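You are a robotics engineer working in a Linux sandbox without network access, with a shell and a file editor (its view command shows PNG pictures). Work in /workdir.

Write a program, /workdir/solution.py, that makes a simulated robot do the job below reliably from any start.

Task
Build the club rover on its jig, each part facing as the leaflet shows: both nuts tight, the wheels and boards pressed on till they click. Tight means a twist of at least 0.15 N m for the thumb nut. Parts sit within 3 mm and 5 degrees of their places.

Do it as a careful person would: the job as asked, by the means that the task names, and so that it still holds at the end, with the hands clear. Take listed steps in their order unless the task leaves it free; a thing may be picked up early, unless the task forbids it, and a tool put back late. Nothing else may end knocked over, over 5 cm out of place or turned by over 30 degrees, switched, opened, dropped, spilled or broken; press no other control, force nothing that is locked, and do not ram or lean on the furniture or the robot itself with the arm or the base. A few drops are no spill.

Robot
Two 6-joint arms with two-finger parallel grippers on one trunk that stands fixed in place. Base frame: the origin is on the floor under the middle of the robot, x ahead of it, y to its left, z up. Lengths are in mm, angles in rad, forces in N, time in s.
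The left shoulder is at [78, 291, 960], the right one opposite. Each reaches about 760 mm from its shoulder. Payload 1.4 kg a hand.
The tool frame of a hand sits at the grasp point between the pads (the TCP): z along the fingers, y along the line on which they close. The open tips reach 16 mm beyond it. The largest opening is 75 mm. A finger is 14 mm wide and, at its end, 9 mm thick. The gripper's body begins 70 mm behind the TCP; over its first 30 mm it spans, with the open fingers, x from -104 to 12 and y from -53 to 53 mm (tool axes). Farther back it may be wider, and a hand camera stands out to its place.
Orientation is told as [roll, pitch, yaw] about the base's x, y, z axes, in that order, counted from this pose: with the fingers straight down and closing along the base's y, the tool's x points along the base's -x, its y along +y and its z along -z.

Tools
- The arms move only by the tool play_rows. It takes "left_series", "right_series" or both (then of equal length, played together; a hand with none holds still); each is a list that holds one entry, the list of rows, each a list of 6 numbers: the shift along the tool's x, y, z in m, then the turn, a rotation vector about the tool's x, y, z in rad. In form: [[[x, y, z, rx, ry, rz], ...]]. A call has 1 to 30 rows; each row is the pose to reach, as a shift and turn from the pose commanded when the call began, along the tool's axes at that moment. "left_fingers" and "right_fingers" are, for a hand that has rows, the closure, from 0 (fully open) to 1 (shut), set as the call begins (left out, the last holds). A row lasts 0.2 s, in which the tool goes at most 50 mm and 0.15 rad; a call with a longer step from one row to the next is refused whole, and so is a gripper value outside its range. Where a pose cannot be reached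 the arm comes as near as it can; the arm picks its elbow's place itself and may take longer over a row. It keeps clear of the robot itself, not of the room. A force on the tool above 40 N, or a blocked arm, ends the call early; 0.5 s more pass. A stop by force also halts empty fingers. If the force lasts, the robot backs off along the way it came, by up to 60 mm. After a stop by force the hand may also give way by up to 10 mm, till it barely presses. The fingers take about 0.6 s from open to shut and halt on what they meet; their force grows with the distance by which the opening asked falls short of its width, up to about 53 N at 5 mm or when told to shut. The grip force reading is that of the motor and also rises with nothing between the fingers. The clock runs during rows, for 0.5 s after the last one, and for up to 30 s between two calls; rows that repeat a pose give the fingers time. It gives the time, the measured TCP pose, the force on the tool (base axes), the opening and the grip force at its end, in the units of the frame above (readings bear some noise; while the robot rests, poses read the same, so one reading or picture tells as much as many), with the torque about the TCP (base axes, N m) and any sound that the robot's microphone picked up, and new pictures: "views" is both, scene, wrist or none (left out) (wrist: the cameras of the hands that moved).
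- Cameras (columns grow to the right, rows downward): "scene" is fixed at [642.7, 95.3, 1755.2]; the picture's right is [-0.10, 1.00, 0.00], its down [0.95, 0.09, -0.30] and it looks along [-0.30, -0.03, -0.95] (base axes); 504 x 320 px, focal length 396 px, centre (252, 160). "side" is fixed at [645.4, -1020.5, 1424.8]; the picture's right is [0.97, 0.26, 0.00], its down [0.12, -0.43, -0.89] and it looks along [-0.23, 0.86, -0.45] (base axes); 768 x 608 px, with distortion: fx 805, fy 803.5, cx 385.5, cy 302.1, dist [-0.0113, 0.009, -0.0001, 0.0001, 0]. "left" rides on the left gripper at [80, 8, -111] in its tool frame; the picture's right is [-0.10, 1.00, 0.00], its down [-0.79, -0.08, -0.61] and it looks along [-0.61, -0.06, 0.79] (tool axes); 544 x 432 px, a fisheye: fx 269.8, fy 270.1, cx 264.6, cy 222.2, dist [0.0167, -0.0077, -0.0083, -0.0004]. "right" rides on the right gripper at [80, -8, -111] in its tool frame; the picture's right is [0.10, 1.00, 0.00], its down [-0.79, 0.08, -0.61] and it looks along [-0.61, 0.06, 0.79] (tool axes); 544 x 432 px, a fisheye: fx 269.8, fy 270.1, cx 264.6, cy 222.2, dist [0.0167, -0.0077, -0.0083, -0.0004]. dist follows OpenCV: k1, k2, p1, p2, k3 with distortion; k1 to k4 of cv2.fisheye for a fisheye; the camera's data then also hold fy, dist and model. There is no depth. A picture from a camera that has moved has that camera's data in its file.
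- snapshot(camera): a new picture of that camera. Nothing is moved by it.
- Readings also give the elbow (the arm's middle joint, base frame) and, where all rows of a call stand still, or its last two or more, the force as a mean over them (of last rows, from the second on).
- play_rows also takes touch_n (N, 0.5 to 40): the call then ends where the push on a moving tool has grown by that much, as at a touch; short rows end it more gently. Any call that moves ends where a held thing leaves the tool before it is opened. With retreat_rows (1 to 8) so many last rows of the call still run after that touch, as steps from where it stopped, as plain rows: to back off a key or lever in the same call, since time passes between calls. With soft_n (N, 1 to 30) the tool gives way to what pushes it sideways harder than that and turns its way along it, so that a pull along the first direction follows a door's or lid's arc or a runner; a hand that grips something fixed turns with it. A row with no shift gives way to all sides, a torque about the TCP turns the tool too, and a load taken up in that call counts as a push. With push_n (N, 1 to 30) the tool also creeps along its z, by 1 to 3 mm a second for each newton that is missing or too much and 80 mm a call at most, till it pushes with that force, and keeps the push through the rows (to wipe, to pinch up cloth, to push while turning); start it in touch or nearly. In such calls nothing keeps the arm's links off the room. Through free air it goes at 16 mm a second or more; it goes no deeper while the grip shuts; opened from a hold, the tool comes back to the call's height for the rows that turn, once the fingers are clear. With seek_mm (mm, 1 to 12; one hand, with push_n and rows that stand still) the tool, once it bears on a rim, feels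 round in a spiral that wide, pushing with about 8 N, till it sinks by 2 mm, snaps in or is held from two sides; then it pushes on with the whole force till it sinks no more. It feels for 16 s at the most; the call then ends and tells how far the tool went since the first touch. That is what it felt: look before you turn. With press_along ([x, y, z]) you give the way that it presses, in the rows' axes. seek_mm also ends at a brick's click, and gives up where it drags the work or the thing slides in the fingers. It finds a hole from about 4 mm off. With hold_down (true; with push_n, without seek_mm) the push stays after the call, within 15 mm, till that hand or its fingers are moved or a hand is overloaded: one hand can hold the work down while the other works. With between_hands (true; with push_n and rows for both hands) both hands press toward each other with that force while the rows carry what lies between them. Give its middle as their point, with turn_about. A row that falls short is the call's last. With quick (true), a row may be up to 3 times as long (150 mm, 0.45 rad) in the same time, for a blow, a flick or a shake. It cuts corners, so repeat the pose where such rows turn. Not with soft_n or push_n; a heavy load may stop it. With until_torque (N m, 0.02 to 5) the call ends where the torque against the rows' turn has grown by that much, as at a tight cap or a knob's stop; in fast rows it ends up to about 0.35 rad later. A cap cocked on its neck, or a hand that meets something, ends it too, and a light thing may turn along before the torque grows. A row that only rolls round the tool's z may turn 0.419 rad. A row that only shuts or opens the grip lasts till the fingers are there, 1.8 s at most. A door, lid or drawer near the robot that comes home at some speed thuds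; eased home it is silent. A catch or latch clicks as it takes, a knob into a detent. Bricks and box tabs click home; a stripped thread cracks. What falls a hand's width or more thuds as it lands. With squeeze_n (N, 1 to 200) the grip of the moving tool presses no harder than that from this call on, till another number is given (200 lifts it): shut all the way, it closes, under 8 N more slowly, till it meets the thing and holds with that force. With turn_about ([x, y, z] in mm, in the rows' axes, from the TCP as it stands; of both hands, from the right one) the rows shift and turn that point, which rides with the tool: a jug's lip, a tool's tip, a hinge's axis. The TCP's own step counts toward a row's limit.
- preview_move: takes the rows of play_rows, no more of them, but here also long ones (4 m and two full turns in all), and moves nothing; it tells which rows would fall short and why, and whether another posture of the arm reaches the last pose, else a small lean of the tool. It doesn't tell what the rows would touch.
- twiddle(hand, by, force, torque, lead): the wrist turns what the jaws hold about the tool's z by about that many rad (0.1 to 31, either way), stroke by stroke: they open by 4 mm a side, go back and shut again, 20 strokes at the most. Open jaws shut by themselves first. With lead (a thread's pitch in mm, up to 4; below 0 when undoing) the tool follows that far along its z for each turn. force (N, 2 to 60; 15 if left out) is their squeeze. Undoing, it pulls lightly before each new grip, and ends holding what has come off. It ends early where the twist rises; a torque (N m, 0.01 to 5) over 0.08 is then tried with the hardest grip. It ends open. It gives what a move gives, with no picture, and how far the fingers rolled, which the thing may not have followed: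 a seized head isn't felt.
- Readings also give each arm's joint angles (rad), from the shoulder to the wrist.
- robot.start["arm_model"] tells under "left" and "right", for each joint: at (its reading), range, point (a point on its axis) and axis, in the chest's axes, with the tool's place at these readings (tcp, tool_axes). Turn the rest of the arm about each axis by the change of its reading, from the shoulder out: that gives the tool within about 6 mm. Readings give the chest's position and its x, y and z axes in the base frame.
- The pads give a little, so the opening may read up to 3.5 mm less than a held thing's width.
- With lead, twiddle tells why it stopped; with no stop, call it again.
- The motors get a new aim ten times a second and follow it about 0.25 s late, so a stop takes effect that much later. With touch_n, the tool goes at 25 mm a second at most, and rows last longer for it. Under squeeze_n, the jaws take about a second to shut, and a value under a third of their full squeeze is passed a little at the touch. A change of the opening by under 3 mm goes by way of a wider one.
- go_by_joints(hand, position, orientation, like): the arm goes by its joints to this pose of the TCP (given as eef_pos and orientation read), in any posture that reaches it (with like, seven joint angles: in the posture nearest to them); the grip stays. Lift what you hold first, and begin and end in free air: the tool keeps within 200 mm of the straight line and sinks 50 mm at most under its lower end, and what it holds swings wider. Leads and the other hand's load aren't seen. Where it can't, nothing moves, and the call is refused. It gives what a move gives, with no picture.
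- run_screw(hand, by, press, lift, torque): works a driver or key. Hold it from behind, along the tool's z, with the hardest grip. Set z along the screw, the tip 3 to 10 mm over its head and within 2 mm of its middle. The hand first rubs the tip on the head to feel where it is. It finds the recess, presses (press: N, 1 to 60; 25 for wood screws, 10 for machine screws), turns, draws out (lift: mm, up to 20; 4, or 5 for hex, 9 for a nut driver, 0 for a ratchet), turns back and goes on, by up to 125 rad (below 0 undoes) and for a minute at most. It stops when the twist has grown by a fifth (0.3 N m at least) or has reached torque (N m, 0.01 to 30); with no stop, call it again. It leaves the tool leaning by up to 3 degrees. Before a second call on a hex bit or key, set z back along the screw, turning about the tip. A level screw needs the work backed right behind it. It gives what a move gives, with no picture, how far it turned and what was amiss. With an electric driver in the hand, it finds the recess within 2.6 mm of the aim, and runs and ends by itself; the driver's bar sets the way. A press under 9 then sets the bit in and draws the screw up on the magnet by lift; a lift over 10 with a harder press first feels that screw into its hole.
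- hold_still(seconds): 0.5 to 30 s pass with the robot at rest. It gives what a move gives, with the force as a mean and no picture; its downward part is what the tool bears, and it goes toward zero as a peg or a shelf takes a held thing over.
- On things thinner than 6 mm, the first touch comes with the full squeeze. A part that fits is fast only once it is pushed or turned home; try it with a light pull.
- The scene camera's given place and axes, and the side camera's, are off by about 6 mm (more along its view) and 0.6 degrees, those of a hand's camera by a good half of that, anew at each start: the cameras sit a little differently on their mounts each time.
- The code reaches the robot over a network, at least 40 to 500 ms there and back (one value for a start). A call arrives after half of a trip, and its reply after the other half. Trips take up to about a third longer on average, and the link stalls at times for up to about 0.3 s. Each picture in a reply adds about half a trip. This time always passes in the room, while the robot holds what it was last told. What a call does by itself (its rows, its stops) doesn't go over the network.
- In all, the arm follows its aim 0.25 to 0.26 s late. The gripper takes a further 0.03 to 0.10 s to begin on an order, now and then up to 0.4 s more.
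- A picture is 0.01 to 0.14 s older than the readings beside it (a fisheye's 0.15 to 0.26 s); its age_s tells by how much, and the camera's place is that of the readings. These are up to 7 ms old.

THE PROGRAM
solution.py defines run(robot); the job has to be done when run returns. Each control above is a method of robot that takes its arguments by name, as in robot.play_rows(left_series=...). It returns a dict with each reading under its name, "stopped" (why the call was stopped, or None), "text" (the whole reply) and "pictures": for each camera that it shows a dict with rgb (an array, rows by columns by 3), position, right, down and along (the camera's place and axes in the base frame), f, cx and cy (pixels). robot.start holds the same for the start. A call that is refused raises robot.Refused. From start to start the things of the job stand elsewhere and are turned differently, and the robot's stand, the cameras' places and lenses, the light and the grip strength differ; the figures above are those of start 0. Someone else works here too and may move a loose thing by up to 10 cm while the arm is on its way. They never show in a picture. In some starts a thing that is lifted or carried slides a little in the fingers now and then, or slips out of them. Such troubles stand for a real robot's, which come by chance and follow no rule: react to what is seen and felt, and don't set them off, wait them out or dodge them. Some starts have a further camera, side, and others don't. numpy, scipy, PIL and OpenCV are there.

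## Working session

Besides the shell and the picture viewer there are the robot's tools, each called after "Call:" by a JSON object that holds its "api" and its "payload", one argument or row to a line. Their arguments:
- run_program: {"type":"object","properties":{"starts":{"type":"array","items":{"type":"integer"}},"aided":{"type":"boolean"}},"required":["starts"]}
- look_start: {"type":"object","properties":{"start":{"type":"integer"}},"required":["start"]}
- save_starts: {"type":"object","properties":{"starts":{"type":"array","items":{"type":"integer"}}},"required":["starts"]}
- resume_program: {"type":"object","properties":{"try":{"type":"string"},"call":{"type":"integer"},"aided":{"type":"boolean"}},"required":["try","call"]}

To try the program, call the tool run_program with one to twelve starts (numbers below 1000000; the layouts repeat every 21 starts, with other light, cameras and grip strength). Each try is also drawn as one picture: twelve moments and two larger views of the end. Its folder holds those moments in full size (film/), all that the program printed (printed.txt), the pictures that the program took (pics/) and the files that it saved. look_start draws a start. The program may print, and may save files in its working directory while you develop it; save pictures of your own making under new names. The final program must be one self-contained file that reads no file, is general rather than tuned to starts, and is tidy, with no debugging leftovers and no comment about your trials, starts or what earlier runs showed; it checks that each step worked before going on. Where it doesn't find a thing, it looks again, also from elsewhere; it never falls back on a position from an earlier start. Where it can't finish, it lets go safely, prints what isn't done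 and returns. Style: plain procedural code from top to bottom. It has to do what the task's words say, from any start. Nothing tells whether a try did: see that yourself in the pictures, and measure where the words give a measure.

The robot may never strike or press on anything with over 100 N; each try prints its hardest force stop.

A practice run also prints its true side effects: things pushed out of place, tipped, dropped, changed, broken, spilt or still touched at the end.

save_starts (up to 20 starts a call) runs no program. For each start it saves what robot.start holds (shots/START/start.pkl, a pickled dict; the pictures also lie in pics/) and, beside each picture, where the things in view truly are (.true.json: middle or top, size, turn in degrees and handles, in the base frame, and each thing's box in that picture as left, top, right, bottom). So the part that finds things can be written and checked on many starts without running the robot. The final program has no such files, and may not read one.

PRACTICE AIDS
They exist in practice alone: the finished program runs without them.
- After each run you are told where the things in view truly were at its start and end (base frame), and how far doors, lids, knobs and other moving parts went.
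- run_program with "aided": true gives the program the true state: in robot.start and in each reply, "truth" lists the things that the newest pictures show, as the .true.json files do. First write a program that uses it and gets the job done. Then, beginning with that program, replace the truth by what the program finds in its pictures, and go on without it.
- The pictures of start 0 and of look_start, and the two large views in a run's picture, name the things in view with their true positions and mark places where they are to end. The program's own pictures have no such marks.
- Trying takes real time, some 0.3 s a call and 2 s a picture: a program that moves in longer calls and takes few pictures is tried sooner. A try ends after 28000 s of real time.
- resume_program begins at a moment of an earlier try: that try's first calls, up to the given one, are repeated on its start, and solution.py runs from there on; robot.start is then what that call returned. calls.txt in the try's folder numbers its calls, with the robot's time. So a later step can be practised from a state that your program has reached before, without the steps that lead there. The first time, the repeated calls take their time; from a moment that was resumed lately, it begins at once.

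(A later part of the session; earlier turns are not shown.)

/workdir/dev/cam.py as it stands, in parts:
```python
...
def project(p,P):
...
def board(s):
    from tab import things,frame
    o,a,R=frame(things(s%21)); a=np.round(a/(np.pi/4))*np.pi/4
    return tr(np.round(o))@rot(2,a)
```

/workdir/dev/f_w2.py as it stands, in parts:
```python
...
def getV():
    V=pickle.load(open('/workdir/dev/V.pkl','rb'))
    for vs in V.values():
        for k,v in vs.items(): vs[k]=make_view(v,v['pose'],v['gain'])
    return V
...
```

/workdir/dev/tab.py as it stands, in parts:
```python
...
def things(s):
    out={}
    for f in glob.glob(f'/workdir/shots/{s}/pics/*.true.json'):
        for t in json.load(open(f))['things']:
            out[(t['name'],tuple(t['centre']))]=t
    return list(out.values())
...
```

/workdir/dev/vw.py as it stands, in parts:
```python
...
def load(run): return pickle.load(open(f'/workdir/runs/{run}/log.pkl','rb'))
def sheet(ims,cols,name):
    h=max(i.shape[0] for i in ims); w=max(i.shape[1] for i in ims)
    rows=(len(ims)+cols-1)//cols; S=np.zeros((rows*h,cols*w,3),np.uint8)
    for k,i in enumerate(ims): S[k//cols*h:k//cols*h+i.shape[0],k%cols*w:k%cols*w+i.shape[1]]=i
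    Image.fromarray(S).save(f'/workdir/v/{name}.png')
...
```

```bash
cd /workdir/dev; cat vis.py mfit.py vw.py
```

```text
import numpy as np, cv2
from scipy.spatial import ConvexHull
from cam import *
PAINT={'mat':(80,120,100),'wood':(190,155,105),'table':(200,200,195),'blue':(22,45,120),'white':(200,205,210),'black':(28,28,30),
 'brass':(140,105,35),'steel':(150,150,150),'yellow':(205,175,25),'red':(185,30,28),'orange':(190,75,25),'cell':(35,140,65),'copper':(180,90,45),
 'pcb':(25,100,45),'maroon':(150,30,25),'trim':(45,85,175),'teal':(15,95,105),'mesh':(85,85,88),'grey':(58,60,64),'hole':(60,40,12),'slot':(12,12,12),'socket':(45,45,50),'navy':(50,90,140),'paper':(245,245,240)}
NAMES=list(PAINT)
def tone(rgb):
    rgb=np.asarray(rgb,np.float32); s=rgb.sum(-1,keepdims=True)
    return np.concatenate([(rgb[...,:1]-rgb[...,1:2])/(s+60)*11,(rgb[...,:1]+rgb[...,1:2]-2*rgb[...,2:])/(s+60)*6.5,np.log(s+60)*2.2],-1)
TONES=tone([PAINT[n] for n in NAMES])
def loft(a,b,paint,step=2.5):
    a,b=np.array(a,float),np.array(b,float); pts=np.r_[a,b]
    pl=ConvexHull(pts).equations; pl=pl[np.unique(pl.round(4)+0.,axis=0,return_index=True)[1]]
    edges=np.concatenate([np.stack([a,np.roll(a,1,0)],1),np.stack([b,np.roll(b,1,0)],1),np.stack([a,b],1)])
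    mid=(pts.min(0)+pts.max(0))/2
    return dict(planes=pl,edges=edges,paint=NAMES.index(paint),mid=mid,radius=np.linalg.norm(pts-mid,axis=1).max(),corners=pts)
def box(x,y,z,paint):
    x,y,z=[(-v/2,v/2) if np.isscalar(v) else v for v in(x,y,z)]
    ring=[(x[0],y[0]),(x[1],y[0]),(x[1],y[1]),(x[0],y[1])]
    return loft([(*p,z[0]) for p in ring],[(*p,z[1]) for p in ring],paint)
def rod(axis,at,dia,span,paint,n=16):
    t=np.arange(n)*2*np.pi/n; ring=np.c_[np.cos(t),np.sin(t)]*dia/2*(1+(np.pi/n)**2/3)+at
    return loft(np.insert(ring,axis,span[0],1),np.insert(ring,axis,span[1],1),paint)
def shape(solids,step=2.,like=None):
    E=np.concatenate([s['edges'] for s in solids]); own=np.concatenate([[i]*len(s['edges']) for i,s in enumerate(solids)])
    ln=np.linalg.norm(E[:,1]-E[:,0],axis=1)
    n=np.maximum(1,np.round(ln/np.maximum(step,np.sqrt(ln)*0.35))).astype(int) if like is None else like['n']
    k=np.repeat(np.arange(len(E)),n); t=np.concatenate([(np.arange(m)+.5)/m for m in n])
    d=(E[:,1]-E[:,0])[k]
    return dict(solids=solids,n=n,pts=E[k,0]+d*t[:,None],dirs=d/(ln[k,None]+1e-9),owner=own[k],mids=np.array([s['mid'] for s in solids]),radii=np.array([s['radius'] for s in solids]))
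def cast(scene,C,d):
    """scene: list of (shape,pose); rays d in camera axes"""
    depth=np.full(len(d),1e4); paint=np.full(len(d),-1); thing=np.full(len(d),-1); solid=np.full(len(d),-1); facing=np.zeros((len(d),3))
    for k,(S,T) in enumerate(scene):
        A=inv(T)@C; o=A[:3,3]; r=d@A[:3,:3].T; m=S['mids']-o; far=(m*m).sum(1)-S['radii']**2
        near=(m@r.T>np.sqrt(np.maximum(far,0))[:,None])|(far<0)[:,None]
        for j in np.flatnonzero(near.any(1)):
            s=S['solids'][j]; i=np.flatnonzero(near[j]); n=s['planes'][:,:3]
            den=n@r[i].T+1e-12; t=-(n@o+s['planes'][:,3])[:,None]/den
            tin=np.where(den<0,t,-1e9); t0=tin.max(0); t1=np.where(den>0,t,1e9).min(0)
            hit=(t0<t1)&(t0>0)&(t0<depth[i]); i=i[hit]
            depth[i]=t0[hit]; paint[i]=s['paint']; thing[i]=k; solid[i]=j; facing[i]=n[tin[:,hit].argmax(0)]@T[:3,:3].T
    return depth,paint,thing,solid,facing
def make_view(p,C,gain=(1,1,1)):
    v=dict(p); v['pose']=C; v['img']=cv2.GaussianBlur(p['rgb'].astype(np.float32)*np.float32(gain),(0,0),0.6); return v
def inside(v,u,edge=3):
    h,w=v['rgb'].shape[:2]; ok=(u[...,0]>edge)&(u[...,0]<w-1-edge)&(u[...,1]>edge)&(u[...,1]<h-1-edge)
    if v.get('model')=='fisheye': ok&=np.hypot(u[...,0]-v['cx'],u[...,1]-v['cy'])<1.0*v['f']
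    return ok
def sample(img,u): 
    u=u.astype(np.float32); return cv2.remap(img,u[...,0],u[...,1],cv2.INTER_LINEAR,borderMode=cv2.BORDER_REPLICATE)
def outline(v,S,T,others):
    A=inv(v['pose'])@T; P=app(A,S['pts']); u=project(v,P); t=project(v,P+0.2*S['dirs']@A[:3,:3].T)-u
    dist=np.linalg.norm(P,axis=1); ln=np.linalg.norm(t,axis=1)
    i=np.flatnonzero(inside(v,u)&(P[:,2]>10)&(ln*dist>0.05*v['f'])); n=np.c_[-t[i,1],t[i,0]]/ln[i,None]
    depth,paint,thing,solid,_=cast([(S,T)]+others,v['pose'],rays(v,np.r_[u[i]-0.4*n,u[i]+0.4*n]))
    depth,paint,thing,solid=[a.reshape(2,-1) for a in(depth,paint,thing,solid)]
    slack=dist[i]*3/v['f']
    ok=((thing==0)&(solid==S['owner'][i])).any(0)&(depth.min(0)>dist[i]-slack)&(paint[0]!=paint[1])
    return i[ok],u[i[ok]],n[ok],paint[:,ok],ln[i[ok]]
def likeness(tn,paint):
    d=((tn-TONES[paint])**2).sum(-1); return np.where(paint<0,0.5,1/(1+d/2.5))
def measure(v,S,T,others,reach):
    i,u,n,paint,ln=outline(v,S,T,others)
    if not len(i): return i,u,n,np.zeros((0,3)),np.zeros((0,3))
    s=np.arange(-reach-2,reach+2.01,0.5); at=u[:,None]+s[:,None]*n[:,None]; t=n[:,None,::-1]*[1,-1]
    c=(sample(v['img'],at)+sample(v['img'],at+t)+sample(v['img'],at-t))/3
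    g=c[:,2:]-c[:,:-2]; g=np.linalg.norm(g,axis=-1)[:,2:-2]; tn=tone(c)
    a,b=tn[:,:-6],tn[:,6:]; pa,pb=paint[0][:,None],paint[1][:,None]
    want=TONES[pb]-TONES[pa]; got=b-a; size=np.linalg.norm(got,axis=-1)+1e-6
    agree=np.where((pa<0)|(pb<0),0.7,(got*want).sum(-1)/size/(np.linalg.norm(want,axis=-1)+1e-6))
    power=np.clip(agree,0,1)*np.minimum(size,1.5)/1.5*np.sqrt(likeness(a,pa)*likeness(b,pb))
    peak=(g[:,1:-1]>g[:,:-2])&(g[:,1:-1]>=g[:,2:])&(g[:,1:-1]>2.5)
    power=power[:,1:-1]*peak; pos=s[4:-4]+0.25*(g[:,:-2]-g[:,2:])/np.minimum(g[:,:-2]+g[:,2:]-2*g[:,1:-1],-1e-6)
    top=np.argsort(-power,1)[:,:3]
    return i,u,n,np.take_along_axis(pos,top,1),np.take_along_axis(power,top,1)
def assign(off,pos,power,sigma):
    w=power*np.exp(-0.5*np.minimum(((pos-off[:,None])/sigma)**2,50)); tot=w.sum(1)
    return (w*(pos-off[:,None])).sum(1)/(tot+1e-9),tot/(tot+0.15)
def fit(S,T,views,others,spread,reaches=(8,3),prior=None,frame=np.eye(4)):
    """views: list; others(v)-> scene; spread: prior sigmas in frame (model coords)"""
    prior=T if prior is None else prior; info=np.diag(1/np.asarray(spread,float)**2)
    steps=[frame@exp6(e)@inv(frame) for e in np.diag([.1,.1,.1,.001,.001,.001])]; h=np.array([.1,.1,.1,.001,.001,.001])
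    for reach in reaches:
        seen=[(v,)+measure(v,S,T,others(v),reach) for v in views]
        for sigma in np.geomspace(max(reach*0.6,.8),max(reach*0.12,0.6),6):
            H=info.copy(); b=-info@log6(inv(prior@frame)@T@frame); good=total=0
            for v,i,u,n,pos,power in seen:
                A=inv(v['pose'])@T; X=S['pts'][i]; u0=project(v,app(A,X))
                J=np.stack([((project(v,app(A@e,X))-u0)*n).sum(1) for e in steps],1)/h
                r,w=assign(((u0-u)*n).sum(1),pos,power,sigma); good+=w.sum(); total+=len(w); w=w/(1.5*sigma)**2
                H+=J.T@(J*w[:,None]); b+=J.T@(w*r)
            T=T@frame@exp6(np.linalg.solve(H,b))@inv(frame)
    return T,good/max(total,1),np.linalg.inv(H),total
from vis import *
from vw import *
def overlay(v,scene,k=3,roi=None,dots=True,flip=True,only=None):
    im=np.clip(v['rgb']*v.get('gain',1.),0,255).astype(np.uint8); h,w=im.shape[:2]; U=[]
    for j,(S,T) in enumerate(scene):
        if only is not None and j not in only: continue
        U.append(outline(v,S,T,scene[:j]+scene[j+1:])[1])
    if roi=='auto':
        u=project(v,app(inv(v['pose'])@scene[0][1],scene[0][0]['pts'])); c=(u.min(0)+u.max(0))/2; r=max((u.max(0)-u.min(0)).max()/2+8,20); roi=(c[0]-r,c[1]-r,c[0]+r,c[1]+r); k=k/(2*r)
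    x0,y0,x1,y1=roi or (0,0,w,h)
    M=np.array([[k,0,-x0*k],[0,k,-y0*k]]); O=cv2.warpAffine(im,M,(int(round((x1-x0)*k)),int(round((y1-y0)*k))),flags=cv2.INTER_CUBIC)
    if dots:
      for u in np.concatenate(U): cv2.circle(O,tuple(np.round((u-[x0,y0])*k*8).astype(int)),8,(255,0,255),-1,cv2.LINE_AA,3)
    return O[::-1,::-1].copy() if flip and v.get('model')=='fisheye' else O
def refine(build,par,free,obs,others,reaches=(4,3,2,2),spread=(3,3,3,.03,.03,.03),step=2.,psig=2.,extra=None):
    """obs: list of dict(view, T) ; fits dims + each pose (obs with same 'g' share the pose)"""
    par=dict(par); p0=np.array([par[k] for k in free]); h=np.array([.1,.1,.1,.001,.001,.001]); steps=[exp6(e) for e in np.diag(h)]
    groups=sorted({o.get('g',j) for j,o in enumerate(obs)}); nf=len(free)
    for reach in reaches:
        S=shape(build(par),step); seen=[measure(o['view'],S,o['T'],others(o),reach) for o in obs]
        dS=[(shape(build({**par,k:par[k]+.05}),step,S)['pts']-S['pts'])/.05 for k in free]; pts=S['pts'].copy()
        for sigma in np.geomspace(reach*0.6,0.5,5):
            N=nf+6*len(groups); H=np.diag(np.r_[np.full(nf,1/psig**2),np.tile(1/np.array(spread)**2,len(groups))]); b=np.zeros(N); b[:nf]=(p0-[par[k] for k in free])/psig**2; rs=[];ws=[]
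            for j,(o,(i,u,n,pos,power)) in enumerate(zip(obs,seen)):
                v=o['view']; A=inv(v['pose'])@o['T']; X=pts[i]; u0=project(v,app(A,X)); g=groups.index(o.get('g',j))
                J=np.stack([((project(v,app(A,X+d[i]*.05))-u0)*n).sum(1)/.05 for d in dS]+[((project(v,app(A@e,X))-u0)*n).sum(1)/hh for e,hh in zip(steps,h)],1)
                r,w=assign(((u0-u)*n).sum(1),pos,power,sigma); rs.append(r);ws.append(w); w=w/sigma**2; ix=np.r_[np.arange(nf),nf+6*g+np.arange(6)]
                H[np.ix_(ix,ix)]+=J.T@(J*w[:,None]); b[ix]+=J.T@(w*r)
            x=np.linalg.solve(H,b)
            for k,d,e in zip(free,dS,x): par[k]+=e; pts+=d*e
            for j,o in enumerate(obs): g=groups.index(o.get('g',j)); o['T']=o['T']@exp6(x[nf+6*g:nf+6*g+6])
    sd=np.sqrt(np.diag(np.linalg.inv(H))); rs,ws=np.concatenate(rs),np.concatenate(ws)
    print('rms',np.sqrt((ws*rs**2).sum()/ws.sum()).round(2),'inl',ws.mean().round(2),', '.join(f'{k}={par[k]:.2f}'+(f'(±{s:.1f})' if s>.25 else '') for k,s in zip(free,sd)))
    return par
def colours(obs,S,others):
    acc={}
    for o in obs:
        v=o['view']; h,w=v['rgb'].shape[:2]; U=np.stack(np.meshgrid(np.arange(0,w,2.),np.arange(0,h,2.)),-1)
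        _,paint,thing,_,_=cast([(S,o['T'])]+others(o),v['pose'],rays(v,U.reshape(-1,2))); paint=np.where((thing==0)&inside(v,U.reshape(-1,2)),paint,-1).reshape(U.shape[:2]).astype(np.float32)
        ok=(cv2.erode(paint,np.ones((2,2)))==cv2.dilate(paint,np.ones((2,2))))
        for p in np.unique(paint[ok]):
            if p>=0: acc.setdefault(NAMES[int(p)],[]).append(v['img'][::2,::2][ok&(paint==p)])
    for k,a in acc.items():
        a=np.concatenate(a); t=tone(a); print(k,len(a),np.median(a,0).round(),'sd',(1.48*np.median(abs(t-np.median(t,0)),0)).round(2),end='; ')
    print()
import pickle, numpy as np, cv2, sys
from PIL import Image
def load(run): return pickle.load(open(f'/workdir/runs/{run}/log.pkl','rb'))
def sheet(ims,cols,name):
    h=max(i.shape[0] for i in ims); w=max(i.shape[1] for i in ims)
    rows=(len(ims)+cols-1)//cols; S=np.zeros((rows*h,cols*w,3),np.uint8)
    for k,i in enumerate(ims): S[k//cols*h:k//cols*h+i.shape[0],k%cols*w:k%cols*w+i.shape[1]]=i
    Image.fromarray(S).save(f'/workdir/v/{name}.png')
def lab(im,t):
    im=np.ascontiguousarray(im); cv2.putText(im,str(t),(3,16),0,0.55,(0,0,0),3); cv2.putText(im,str(t),(3,16),0,0.55,(255,255,0),1); return im
def up(im,k): return cv2.resize(im,None,fx=k,fy=k,interpolation=cv2.INTER_CUBIC)
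def pic(r): return r['pictures'][r['hand']] if r.get('hand') in r['pictures'] else list(r['pictures'].values())[0]
if __name__=='__main__':
    L=load(sys.argv[1]); idx=eval(sys.argv[2]); k=float(sys.argv[3]); cols=int(sys.argv[4])
    sl=eval('np.s_['+sys.argv[5]+']') if len(sys.argv)>5 else np.s_[:,:]
    sheet([lab(up(pic(L[i])['rgb'][sl][::-1,::-1].copy(),k),i) for i in idx if L[i]['pictures']],cols,'a')
```

```bash
cd /workdir/dev; cat f_w.py f_w2.py f_g.py f_g2.py f_k.py tab.py; cat ../solution.py
```

```text
from mfit import *
from types import SimpleNamespace as NS
import f_ch
CH=dict(z=774.6,w=120,y0=-86,y1=86,bx=19.0,by0=15.6,by1=79.9,bh=5.5,t=2.37,mx0=34.1,mx1=59.0,my0=10.55,my1=81.9,mh=5.5,sx=27.3,sy=56.15,sd=7.6,sh=22.4,td=4.7,th=40.3,cx=18.16,hw=3.65,cy0=-42.85,cy1=1.2,hh=8.4,gw=1.2,ge=2.45,uy=-59.1,uw=15.9,ly=-80.3,lw=26.05)
def world(p):
    p=NS(**p); z=p.zm
    s=f_ch.chassis(CH)
    s+=[box((-p.X,p.X),(p.Y0,p.Y1),(z-10,z-.02),'wood'),box((-p.X+p.rim,p.X-p.rim),(p.Y0+p.rim,p.Y1-p.rim),(z-1,z),'mat')]
    s+=[box((p.kx-p.kw,p.kx+p.kw),(p.ky0,p.ky1),(z,p.kz),'wood')]
    for x,y,w,l in((p.kx-18.16,p.s1,p.sw,p.sl),(p.kx+18.16,p.s1,p.sw,p.sl),(p.kx,p.s2,p.sl2,p.sw),(p.kx,p.s3,p.sl3,p.sw)): s+=[box((x-w,x+w),(y-l,y+l),(p.kz,p.kz+.02),'slot')]
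    for k in(-1,1):
        s+=[box(sorted((k*p.jx0,k*p.jx1)),(p.jy0,p.jy1),(z,p.jz),'wood'),box(sorted((k*p.ex0,k*p.ex1)),(p.ey0,p.ey1),(z,p.ez),'wood'),box(sorted((k*p.fx0,k*p.fx1)),(p.fy0,p.fy1),(z,p.jz),'wood')]
        s+=[box(sorted((k*p.rx0,k*p.rx1)),(-86,86),(z,772.6),'wood')]
        s+=[box((k*p.wx-p.ww,k*p.wx+p.ww),(p.wy-p.wl,p.wy+p.wl),(z,p.wz),'wood')]
        s+=[box((p.ax+k*p.ad-p.aw,p.ax+k*p.ad+p.aw),(p.ay-p.al,p.ay+p.al),(z,p.az),'wood')]
    s+=[box((p.tx0,p.tx1),(p.ty0,p.ty1),(z,z+.2),'paper')]
    s+=[box((p.nx,p.nx+240),(p.ny,p.ny+420),(z-10,z-.02),'wood'),box((p.nx+p.rim,p.nx+240-p.rim),(p.ny+p.rim,p.ny+420-p.rim),(z-1,z),'navy')]
    s+=[box((-600,620),(p.te,560),(z-40,z-10),'table')]
    return s
W=dict(zm=750,X=360,Y0=-164,Y1=146,rim=4,kx=260,kw=45,ky0=-80,ky1=101,kz=766,s1=61,sw=1.5,sl=20,s2=-9,sl2=5.5,s3=-71,sl3=10.5,jx0=61,jx1=68,jy0=-49,jy1=-15,jz=773,ex0=40,ex1=55,ey0=86.5,ey1=94,ez=771,fx0=42,fx1=55,fy0=-94,fy1=-87,rx0=42,rx1=58,wx=160,ww=14,wy=65,wl=30,wz=760,ax=-260,ad=35,aw=3,ay=-79,al=20,az=758,tx0=-342,tx1=-242,ty0=-159,ty1=-145,nx=365,ny=66,te=-205)
def hand(gap):
    s=[box((-104,12),110,(-111,-70),'grey')]
    for k in(-1,1):
        s.append(loft([(x,k*(gap/2+y),16) for x,y in((-4,-1),(4,-1),(4,5),(-4,5))],[(x,k*(gap/2+y),-72) for x,y in((-50,-1),(16,-1),(16,32),(-50,32))],'grey'))
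    return shape(s)
def mount(h):
    k=1 if h=='left' else -1
    R=np.array([[-.0995*k,.995,0],[-.786,-.0786*k,-.613],[-.61,-.061*k,.79]]).T; u,_,v=np.linalg.svd(R); return mk(u@v,[80,8*k,-111])
def gain(v,S):
    U=np.stack(np.meshgrid(np.arange(4,v['rgb'].shape[1],8.),np.arange(4,v['rgb'].shape[0],8.)),-1).reshape(-1,2); U=U[inside(v,U)]
    p=cast([(S,np.eye(4))]+v.get('occ',[]),v['pose'],rays(v,U))[1]; c=v['rgb'][U[:,1].astype(int),U[:,0].astype(int)][p==NAMES.index('mat')].astype(float)
    c=c[(c[:,1]>1.12*c[:,0])&(c[:,1]>1.02*c[:,2])]
    return np.array(PAINT['mat'])/np.median(c,0) if len(c)>30 else np.ones(3)
def views(run,s,S,which=None):
    L=load(run); B=board(s); out={}; last={}; gap={}
    for i,r in enumerate(L):
        for h in BASE:
            gap[h]=r.get(h+'_finger_gap',gap.get(h))
            if h not in r['pictures'] or (which and i not in which): continue
            p=r['pictures'][h]; C0=inv(B)@cam_pose(p); Hd=hand(gap[h]); best=None
            for C in [C0@last.get(h,np.eye(4))]+([C0@exp6(np.r_[0,0,0,np.array(a)*.04]) for a in((0,0,0),(1,0,0),(-1,0,0),(0,1,0),(0,-1,0),(0,0,1),(0,0,-1))]):
                v=make_view(p,C); v['occ']=[(Hd,C@inv(mount(h)))]; g=gain(v,S); v=dict(make_view(p,C,g),occ=v['occ'],gain=g)
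                T,sc,cov,n=fit(S,np.eye(4),[v],lambda v:v['occ'],(6,6,6,.04,.04,.04),(20,10,5,2),frame=C)
                if best is None or sc>best[0]: best=(sc,inv(T)@C,v,n)
                if sc>.4: break
            sc,C,v,n=best; v['pose']=C; v['occ']=[(Hd,C@inv(mount(h)))]; v['score']=sc; v['read']=C0; v['hand']=h; v['gap']=gap[h]
            if sc>.35: last[h]=inv(C0)@C
            out[i,h]=v; print(i,h[0],round(sc,2),end='; ')
    print(); return out
if __name__=='__main__':
    S=shape(world(W),3); V={}
    for run,s in(('005_start19',19),('006_start2',2),('006_start8',8),('008_start13',13),('007_start11',11)):
        V[run]=views(run,s,S)
    for vs in V.values():
        for v in vs.values(): v.pop('img')
    pickle.dump(V,open('/workdir/dev/V.pkl','wb'))
from f_w import *
def getV():
    V=pickle.load(open('/workdir/dev/V.pkl','rb'))
    for vs in V.values():
        for k,v in vs.items(): vs[k]=make_view(v,v['pose'],v['gain'])
    return V
if __name__=='__main__':
    V=getV(); obs=[dict(view=v,T=np.eye(4)) for run,vs in V.items() for k,v in vs.items() if v['score']>.4 and not(run.startswith('007') and k[0]>4) and not(run.startswith('008') and k[1]=='right' and k[0]>5)]
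    obs=obs[::1]
    occ=lambda o:[(S,o['T']@T) for S,T in []]+o['view']['occ']
    free=[k for k in W if k not in('X',)]
    par=refine(world,W,free,obs,occ,reaches=(5,3,2),step=3)
    pickle.dump(par,open('W.pkl','wb'))
    S=shape(world(par),3); colours(obs[::4],S,occ)
    sheet([overlay(obs[k]['view'],[(S,obs[k]['T'])]+occ(obs[k]),1.45) for k in(7,29,-22,-12)],2,'a')
    for vs in V.values():
        for v in vs.values():
            v['pose']=inv(fit(S,np.eye(4),[v],lambda v:v['occ'],(6,6,6,.04,.04,.04),(4,2),frame=v['pose'])[0])@v['pose']; v.pop('img')
    pickle.dump(V,open('V.pkl','wb'))
from f_w2 import *
np.set_printoptions(precision=2,suppress=True,linewidth=170)
VV=getV(); V=VV['008_start13']
def ray(i,h,j,u):
    v=V[i,h]; C=inv(V[j,'left']['pose']@inv(mount('left')))@v['pose']; return C[:3,3],C[:3,:3]@rays(v,np.array([543-u[0],431-u[1]],float))
def tri(rs):
    A=sum(np.eye(3)-np.outer(d,d) for o,d in rs); b=sum((np.eye(3)-np.outer(d,d))@o for o,d in rs); p=np.linalg.solve(A,b)
    return p,np.array([np.linalg.norm(np.cross(p-o,d)) for o,d in rs])
print(tri([ray(4,'left',4,(235.5,244)),ray(10,'right',9,(302,289)),ray(12,'right',11,(260,277))]))
print(tri([ray(4,'left',4,(332,237.5)),ray(10,'right',9,(254.5,289)),ray(12,'right',11,(294,294)),ray(19,'right',18,(336,281))]))
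print('base corner',tri([ray(4,'left',4,(376,123)),ray(10,'right',9,(221,230)),ray(12,'right',11,(305,240)),ray(19,'right',18,(284,245))]))
def grip(p,gap):
    p=NS(**p); s=[]
    for k in(-1,1):
        ring=lambda z,x0,x1,t,t0:[(x,k*(gap/2+p.g+y),z) for x,y in((x0,0),(x1,0),(x1,t),(x0,t0))]
        a,b,c=ring(p.za,p.xa0,p.xa1,p.ta,p.ta),ring(-10,p.xb0,p.xb1,p.tb,p.tb0),ring(p.zc,p.xc0,p.xc1,p.tc,p.tc0)
        s+=[loft(a,b,'grey'),loft(b,c,'grey')]
    return s
G=dict(g=0,za=21,xa0=-4,xa1=4,ta=2,xb0=-20,xb1=5,tb=11,tb0=3,zc=-42,xc0=-38,xc1=6,tc=28,tc0=4)
body=shape([box((-104,12),130,(-111,-50),'grey')])
obs=[]
for i,j in((5,4),(8,7),(10,9),(12,11),(14,13),(16,15),(19,18)):
    obs.append(dict(view=V[i,'right'],T=V[j,'left']['pose']@inv(mount('left')),g=0,occ=V[i,'right']['occ']))
    obs.append(dict(view=V[j,'left'],T=V[j,'left']['pose']@inv(mount('left')),g=0,occ=[]))
occ=lambda o:o['occ']+[(body,o['T'])]
par=refine(lambda p:grip(p,52.9),G,list(G),obs,occ,reaches=(8,6,4,3,2),spread=(2,2,2,.004,.004,.004),psig=5,step=1.5)
print(log6(inv(V[18,'left']['pose']@inv(mount('left')))@obs[-1]['T']))
S=shape(grip(par,52.9),1.5)
for o in obs: o['view']['gain']=o['view']['gain']*1.6
sheet([overlay(obs[k]['view'],[(S,obs[k]['T'])]+occ(obs[k]),500,'auto',only=[0]) for k in(1,0,2,4,6,12)],3,'a')
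from f_w2 import *
from mont import load as ld
np.set_printoptions(precision=2,suppress=True,linewidth=170)
VV=getV()
def grip(p,gap):
    p=NS(**p); s=[]
    for k in(-1,1):
        ring=lambda z,x0,x1,t,t0:[(x,k*(gap/2+p.g+y),z) for x,y in((x0,0),(x1,0),(x1,t),(x0,t0))]
        a,b,c,d=ring(p.za,p.xa0,p.xa1,p.ta,p.ta),ring(0,p.xm0,p.xa1,p.tm,p.tm*.8),ring(-18,p.xb0,p.xa1,p.tb,4),ring(-44,p.xc0,p.xa1,p.tc,4)
        s+=[loft(a,b,'grey'),loft(b,c,'grey'),loft(c,d,'grey')]
    return s
G=dict(g=0.3,za=16.5,xa0=-5,xa1=5.6,ta=2.3,xm0=-17,tm=5.5,xb0=-34,tb=11,xc0=-70,tc=23.5)
body=shape([box((-104,12),130,(-111,-46),'grey')])
obs=[]; Ms={'left':[],'right':[]}
for s in range(40):
    d=ld(s)
    for h in BASE:
        p=d['pictures'][h]; M=inv(pose(d,h))@cam_pose(p); Ms[h].append(log6(inv(mount(h))@M))
        obs.append(dict(view=make_view(p,M),T=np.eye(4),gap=d[h+'_finger_gap']))
for h in BASE: print(h,np.mean(Ms[h],0)*[1,1,1,1000,1000,1000],np.std(Ms[h],0)*[1,1,1,1000,1000,1000])
occ=lambda o:[(body,o['T'])]
par=refine(lambda p:grip(p,75),G,[k for k in G if k not in('g','xa0')],obs,occ,reaches=(12,8,5,3,2),spread=(2.2,2.2,2.2,.004,.004,.004),psig=3,step=1.5)
E_=np.array([log6(inv(o['view']['pose'])@inv(o['T'])@o['view']['pose']) for o in obs])*[1,1,1,1000,1000,1000]; 
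E2=np.array([log6(o['T']) for o in obs])*[1,1,1,1000,1000,1000]
print(np.median(E2,0),E2.std(0),E_.std(0))
S=shape(grip(par,75),1.5)
sheet([overlay(obs[k]['view'],[(S,obs[k]['T'])]+occ(obs[k]),2,(150,150,400,330),only=[0]) for k in range(0,27,3)],3,'a')
from f_w import *
from scipy.optimize import least_squares
np.set_printoptions(precision=2,suppress=True,linewidth=170)
V=pickle.load(open('V.pkl','rb'))
def axes(h,q):
    A,B,C,D,E=fk(h,q,True)
    P=np.array([BASE[h],A[:3,3],B[:3,3],C[:3,3],D[:3,3],D[:3,3]]); Z=np.array([[0,0,1],A[:3,1],B[:3,1],C[:3,1],D[:3,0],D[:3,2]])
    return P,Z,(A,B,C,D,E)
def gravity(h,q):
    P,Z,(A,B,C,D,E)=axes(h,q)
    ms=[(1,1.2,app(A,np.array([0,0,132.]))),(2,1.0,app(B,np.array([122,0,55.]))),(3,.4,app(C,np.array([0,0,55.]))),(4,.35,D[:3,3]),(5,.7,app(E,np.array([-40,0,-100.])))]
    return np.array([sum(np.cross(c-P[j],[0,0,-9.81*m])@Z[j]/1000 for k,m,c in ms if k>=j) for j in range(6)])
if __name__=='__main__':
  for run,s,h in(('005_start19',19,'left'),('006_start2',2,'right'),('006_start8',8,'right')):
    L=load(run); B=board(s); rows=[]
    for (i,hh),v in V[run].items():
        if hh==h and v['score']>.42 and i>0:
            q=ik(h,pose(L[i],h))[0]; qp=ik(h,pose(L[i-1],h))[0]
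            rows.append((i,q,gravity(h,q),B@tr(0,0,-1.1)@v['pose'],np.sign(q-qp),inv(pose(L[i],h))@cam_pose(v)))
    M=rows[0][5]
    for mode in range(4):
        def f(x):
            out=[]
            for i,q,g,C,sg,_ in rows:
                dq=x[:6]/1000+(mode>0)*x[18:24]*g/1000+(mode>1)*x[24:30]*np.tanh(g/.1)/1000+(mode>2)*x[30:36]*sg/1000
                T=exp6(x[6:12]*[1,1,1,.001,.001,.001])@fk(h,q+dq)@M@exp6(x[12:18]*[1,1,1,.001,.001,.001])
                e=log6(inv(T)@C); out.append(np.r_[e[:3],e[3:]*200])
            return np.r_[np.ravel(out),x[:6]/100,x[6:12]/[2,2,2,3,3,3],x[12:18]/[6,6,6,10,10,10],x[18:]/50]
        r=least_squares(f,np.zeros(36),loss='soft_l1'); e=r.fun[:6*len(rows)].reshape(-1,6)
        print(run,len(rows),mode,'rms',np.sqrt((e**2).mean(0)),'med',np.median(abs(e),0))
        if mode in(1,3): print('   dq',r.x[:6],'base',r.x[6:12],'mount',r.x[12:18],'\n   comp',r.x[18:24],'play',r.x[24:30],'dir',r.x[30:])
    print(M.round(4))
import json, numpy as np, glob, pickle
def things(s):
    out={}
    for f in glob.glob(f'/workdir/shots/{s}/pics/*.true.json'):
        for t in json.load(open(f))['things']:
            out[(t['name'],tuple(t['centre']))]=t
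    return list(out.values())
def frame(T):
    w=[np.array(t['centre']) for t in T if t['name']=='drive wheel']
    w.sort(key=lambda p:-p[1])
    ex=w[1]-w[0]; a=np.arctan2(ex[1],ex[0])
    R=np.array([[np.cos(a),-np.sin(a),0],[np.sin(a),np.cos(a),0],[0,0,1]])
    o=(w[0]+w[1])/2-R@[0,65,0]; o[2]=0
    return o,a,R
if __name__=='__main__':
    rows={}
    for s in range(23):
        T=things(s)
        o,a,R=frame(T)
        d=pickle.load(open(f'/workdir/shots/{s}/start.pkl','rb'))
        print(s,o.round(),round(np.degrees(a),1),'L',np.round(d['left_eef_pos']),'R',np.round(d['right_eef_pos']), 'shoulders',(R.T@(np.array([60,300,0])-o)).round()[:2],(R.T@(np.array([60,-300,0])-o)).round()[:2])
        for t in T:
            p=R.T@(np.array(t['centre'])-o)
            rows.setdefault(t['name'],[]).append((s,np.round(p).astype(int).tolist(),int(round((t['yaw']-np.degrees(a)+180)%360-180)),t['tilt'],t['size']))
    for n,r in rows.items():
        print(n,r[0][4])
        if 'banana' in n: continue
        if n in('drive wheel','knurled nut','green work board','rover chassis'): r=r[:8]
        print('  '+'; '.join(f"{x[0]}:{x[1][0]},{x[1][1]},{x[1][2]} y{x[2]} t{x[3]}" for x in r))
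import sys; sys.path.insert(0,'/workdir/dev')
from xp import *
def run(robot):
    x=X(robot)
    x.swing('right',tool([330,-220,1000],45,20),'a',show=False)
    x.swing('left',tool([330,220,1000],-45,20),'a',show=False)
    x.swing('right',tool([400,-60,1000],85,40),'a')
    k=0
    for T in [tool([410,75,890],0,0),tool([410,85,890],-45,10),tool([410,90,890],-90,20),tool([410,90,890],50,10),tool([410,110,880],0,0),tool([480,150,850],0,0),tool([480,110,900],-20,50)]:
        x.swing('left',T,'g',grip=.3,hold=4,views='wrist'); k+=1
        x.snap('right','right','g')
        if k in(1,6): x.snap('right','side','g')
    x.save()
```

View /workdir/start0/pics/000_side.png

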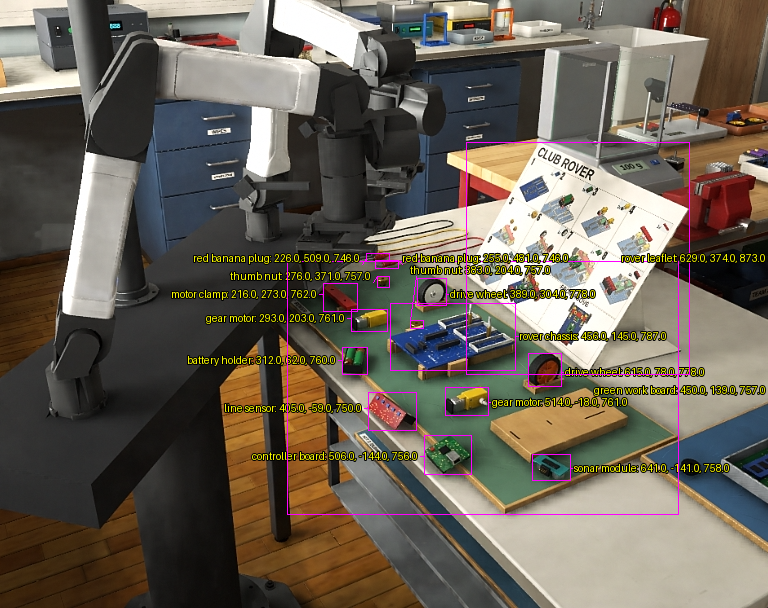

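```bash
cd /workdir/dev; export OMP_NUM_THREADS=1 OPENBLAS_NUM_THREADS=1; python3 -c "
import json
d=json.load(open('/workdir/shots/19/pics/000_scene.true.json'))
print({k:v for k,v in d.items() if k!='things'})
for t in d['things']: print(t)
" | cut -c1-330; cat f_ch.py | head -16
cat > crop.py <<'E'
from f_w2 import *
from tab import things
def truth(s,name):
    B=board(s); out=[]
    for t in things(s):
        if t['name']==name:
            p=app(inv(B),np.array(t['centre'],float))+[0,0,1]; a=np.radians(t['yaw'])-np.arctan2(B[1,0],B[0,0]); out.append((p,a,t['tilt']))
    return sorted(out,key=lambda o:o[0][0])
def crop(v,p,r,k=400,gain=1.3):
    P=app(inv(v['pose']),p); d=P/np.linalg.norm(P); upv=v['pose'][2,:3]; x=np.cross(d,upv); x/=np.linalg.norm(x); y=np.cross(d,x)
    g=np.linspace(-r,r,k); X,Y=np.meshgrid(g,g); u=project(v,P+X[...,None]*x+Y[...,None]*y).astype(np.float32)
    return np.clip(cv2.remap(v['rgb'],u[...,0],u[...,1],cv2.INTER_CUBIC)*v.get('gain',1)*gain,0,255).astype(np.uint8)
if __name__=='__main__':
    V=getV()[sys.argv[1]]; s=int(sys.argv[1].split('start')[1]); p=truth(s,sys.argv[2])[int(sys.argv[3])][0]; r=float(sys.argv[4]); idx=eval(sys.argv[5])
    sheet([lab(crop(v,p,r),k[0]) for k,v in V.items() if k[0] in idx],3,'a')
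E
python3 crop.py 005_start19 "gear motor" 0 42 "range(30,36)"
```

```text
{'time_s': 0.0}
{'name': 'battery holder', 'centre': [569.0, 185.0, 760.0], 'size': [32.0, 58.0, 20.0], 'yaw': -67.0, 'tilt': 0, 'foot_top_z': [750.0, 769.0], 'box': [283, 209, 308, 233]}
{'name': 'gear motor', 'centre': [351.0, 336.0, 761.0], 'size': [22.0, 65.0, 33.0], 'yaw': 80.0, 'tilt': 90, 'foot_top_z': [750.0, 772.0], 'box': [299, 117, 318, 141]}
{'name': 'gear motor', 'centre': [351.0, 23.0, 761.0], 'size': [22.0, 65.0, 33.0], 'yaw': 99.0, 'tilt': 90, 'foot_top_z': [750.0, 772.0], 'box': [202, 159, 217, 183]}
{'name': 'motor clamp', 'centre': [346.0, 440.0, 762.0], 'size': [108.0, 22.0, 8.0], 'yaw': -90.0, 'tilt': 0, 'foot_top_z': [758.0, 766.0], 'box': [322, 102, 359, 123]}
{'name': 'thumb nut', 'centre': [430.0, 324.0, 757.0], 'size': [23.0, 23.0, 14.0], 'yaw': 31.0, 'tilt': 0, 'foot_top_z': [750.0, 764.0], 'box': [314, 150, 322, 158]}
{'name': 'thumb nut', 'centre': [384.0, 550.0, 749.0], 'size': [23.0, 23.0, 14.0], 'yaw': 176.0, 'tilt': 18, 'foot_top_z': [738.0, 760.0], 'box': [376, 106, 384, 114]}
{'name': 'drive wheel', 'centre': [490.0, 340.0, 778.0], 'size': [56.0, 56.0, 16.0], 'yaw': 180.0, 'tilt': 90, 'foot_top_z': [749.0, 807.0], 'box': [327, 158, 343, 179]}
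{'name': 'drive wheel', 'centre': [490.0, 20.0, 778.0], 'size': [56.0, 56.0, 16.0], 'yaw': 0.0, 'tilt': 90, 'foot_top_z': [749.0, 807.0], 'box': [218, 207, 232, 229]}
{'name': 'controller board', 'centre': [486.0, -80.0, 772.0], 'size': [44.0, 52.0, 24.0], 'yaw': -90.0, 'tilt': 0, 'foot_top_z': [760.0, 784.0], 'box': [177, 221, 200, 246]}
{'name': 'line sensor', 'centre': [311.0, -178.0, 762.0], 'size': [76.0, 29.0, 25.0], 'yaw': 133.0, 'tilt': 0, 'foot_top_z': [750.0, 775.0], 'box': [118, 173, 144, 204]}
{'name': 'sonar module', 'centre': [612.0, -113.0, 748.0], 'size': [45.0, 16.0, 31.0], 'yaw': 102.0, 'tilt': 90, 'foot_top_z': [740.0, 755.0], 'box': [188, 279, 207, 297]}
{'name': 'rover chassis', 'centre': [425.0, 180.0, 787.0], 'size': [120.0, 172.0, 57.0], 'yaw': -90.0, 'tilt': 0, 'foot_top_z': [758.0, 815.0], 'box': [237, 136, 305, 210]}
{'name': 'green work board', 'centre': [416.0, 180.0, 757.0], 'size': [720.0, 310.0, 34.0], 'yaw': -90.0, 'tilt': 0, 'foot_top_z': [740.0, 773.0], 'box': [126, 78, 410, 282]}
{'name': 'knurled nut', 'centre': [519.0, -245.0, 757.0], 'size': [25.0, 25.0, 14.0], 'yaw': 180.0, 'tilt': 0, 'foot_top_z': [750.0, 764.0], 'box': [128, 268, 139, 279]}
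{'name': 'rover leaflet', 'centre': [712.0, 201.0, 873.0], 'size': [420.0, 193.0, 265.0], 'yaw': -90.0, 'tilt': 0, 'foot_top_z': [740.0, 1005.0], 'box': [235, 203, 461, 320]}
from mfit import *
from types import SimpleNamespace as NS
def bay(x,y,z,t,paint='white'):
    return [box((x[0],x[0]+t),y,z,paint),box((x[1]-t,x[1]),y,z,paint),box((x[0]+t,x[1]-t),(y[0],y[0]+t),z,paint),box((x[0]+t,x[1]-t),(y[1]-t,y[1]),z,paint)]
def chassis(p):
    p=NS(**p); z=p.z; s=[box(p.w,(p.y0,p.y1),(z-1.8,z),'blue')]
    s+=bay((-p.bx,p.bx),(p.by0,p.by1),(z,z+p.bh),p.t)
    for k in(-1,1):
        s+=bay(sorted((k*p.mx0,k*p.mx1)),(p.my0,p.my1),(z,z+p.mh),p.t)
        s+=[rod(2,(k*p.sx,p.sy),p.sd,(z,z+p.sh),'brass'),rod(2,(k*p.sx,p.sy),p.td,(z+p.sh,z+p.th),'steel')]
        s+=[box((k*p.cx-p.hw,k*p.cx+p.hw),(p.cy0,p.cy1),(z,z+p.hh),'socket'),box((k*p.cx-p.gw,k*p.cx+p.gw),(p.cy0+p.ge,p.cy1-p.ge),(z+p.hh,z+p.hh+.02),'slot')]
    for y,w in((p.uy,p.uw),(p.ly,p.lw)):
        s+=[box(w,(y-p.hw,y+p.hw),(z,z+p.hh),'socket'),box(w-2*p.ge,(y-p.gw,y+p.gw),(z+p.hh,z+p.hh+.02),'slot')]
    return s
par=dict(z=775,w=120,y0=-86,y1=86,bx=19,by0=15,by1=79,bh=6,t=2,mx0=33.5,mx1=58.5,my0=10.5,my1=82,mh=6,sx=26.5,sy=56,sd=7,sh=25,td=5,th=43,cx=18.2,hw=3.7,cy0=-43,cy1=1.5,hh=8.5,gw=1.2,ge=2.5,uy=-59.5,uw=16,ly=-81,lw=26)
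if __name__=='__main__':
```

View /workdir/v/a.png

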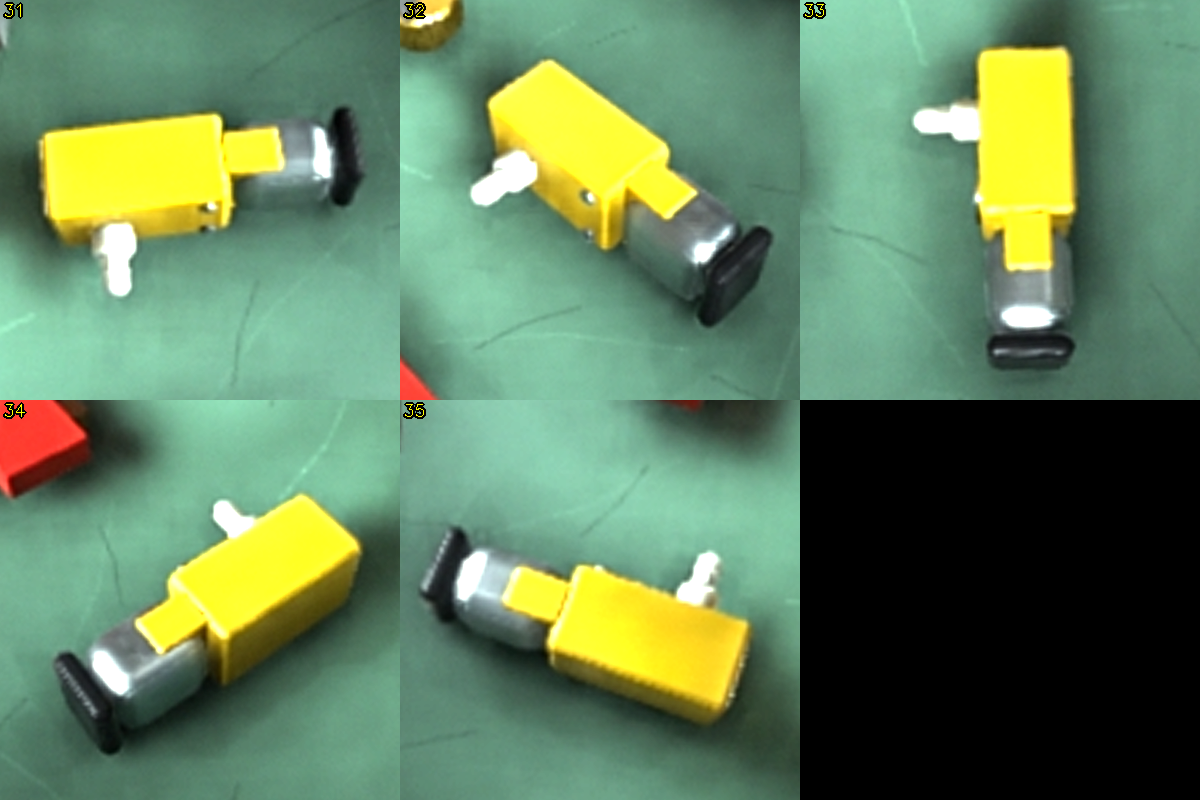

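```bash
cd /workdir/dev; export OMP_NUM_THREADS=1 OPENBLAS_NUM_THREADS=1; cat > c2.py <<'E'
from crop import *
VV=getV(); V=VV['005_start19']; ims=[]
for name,j,r,idx in(('motor clamp',0,62,(38,39,41,42)),('drive wheel',0,38,(45,46,47,49)),('thumb nut',1,20,(52,53,54,56)),('battery holder',0,42,(13,14,15,16))):
    p=truth(19,name)[j][0]
    ims+=[lab(crop(V[i,'left'],p,r,300,1.1),i) for i in idx]
sheet(ims,4,'a')
ims=[]
for run,s,name,r,idx in(('006_start2',2,'line sensor',45,(4,5,6,7,8,9)),('006_start8',8,'line sensor',45,(4,5,6,7,8,9))):
    p=truth(s,name)[0][0]
    ims+=[lab(crop(VV[run][i,'right'],p,r,330,1.2),i) for i in idx if (i,'right') in VV[run]]
sheet(ims,4,'b')
E
python3 c2.py
```

```text
(no output)
```

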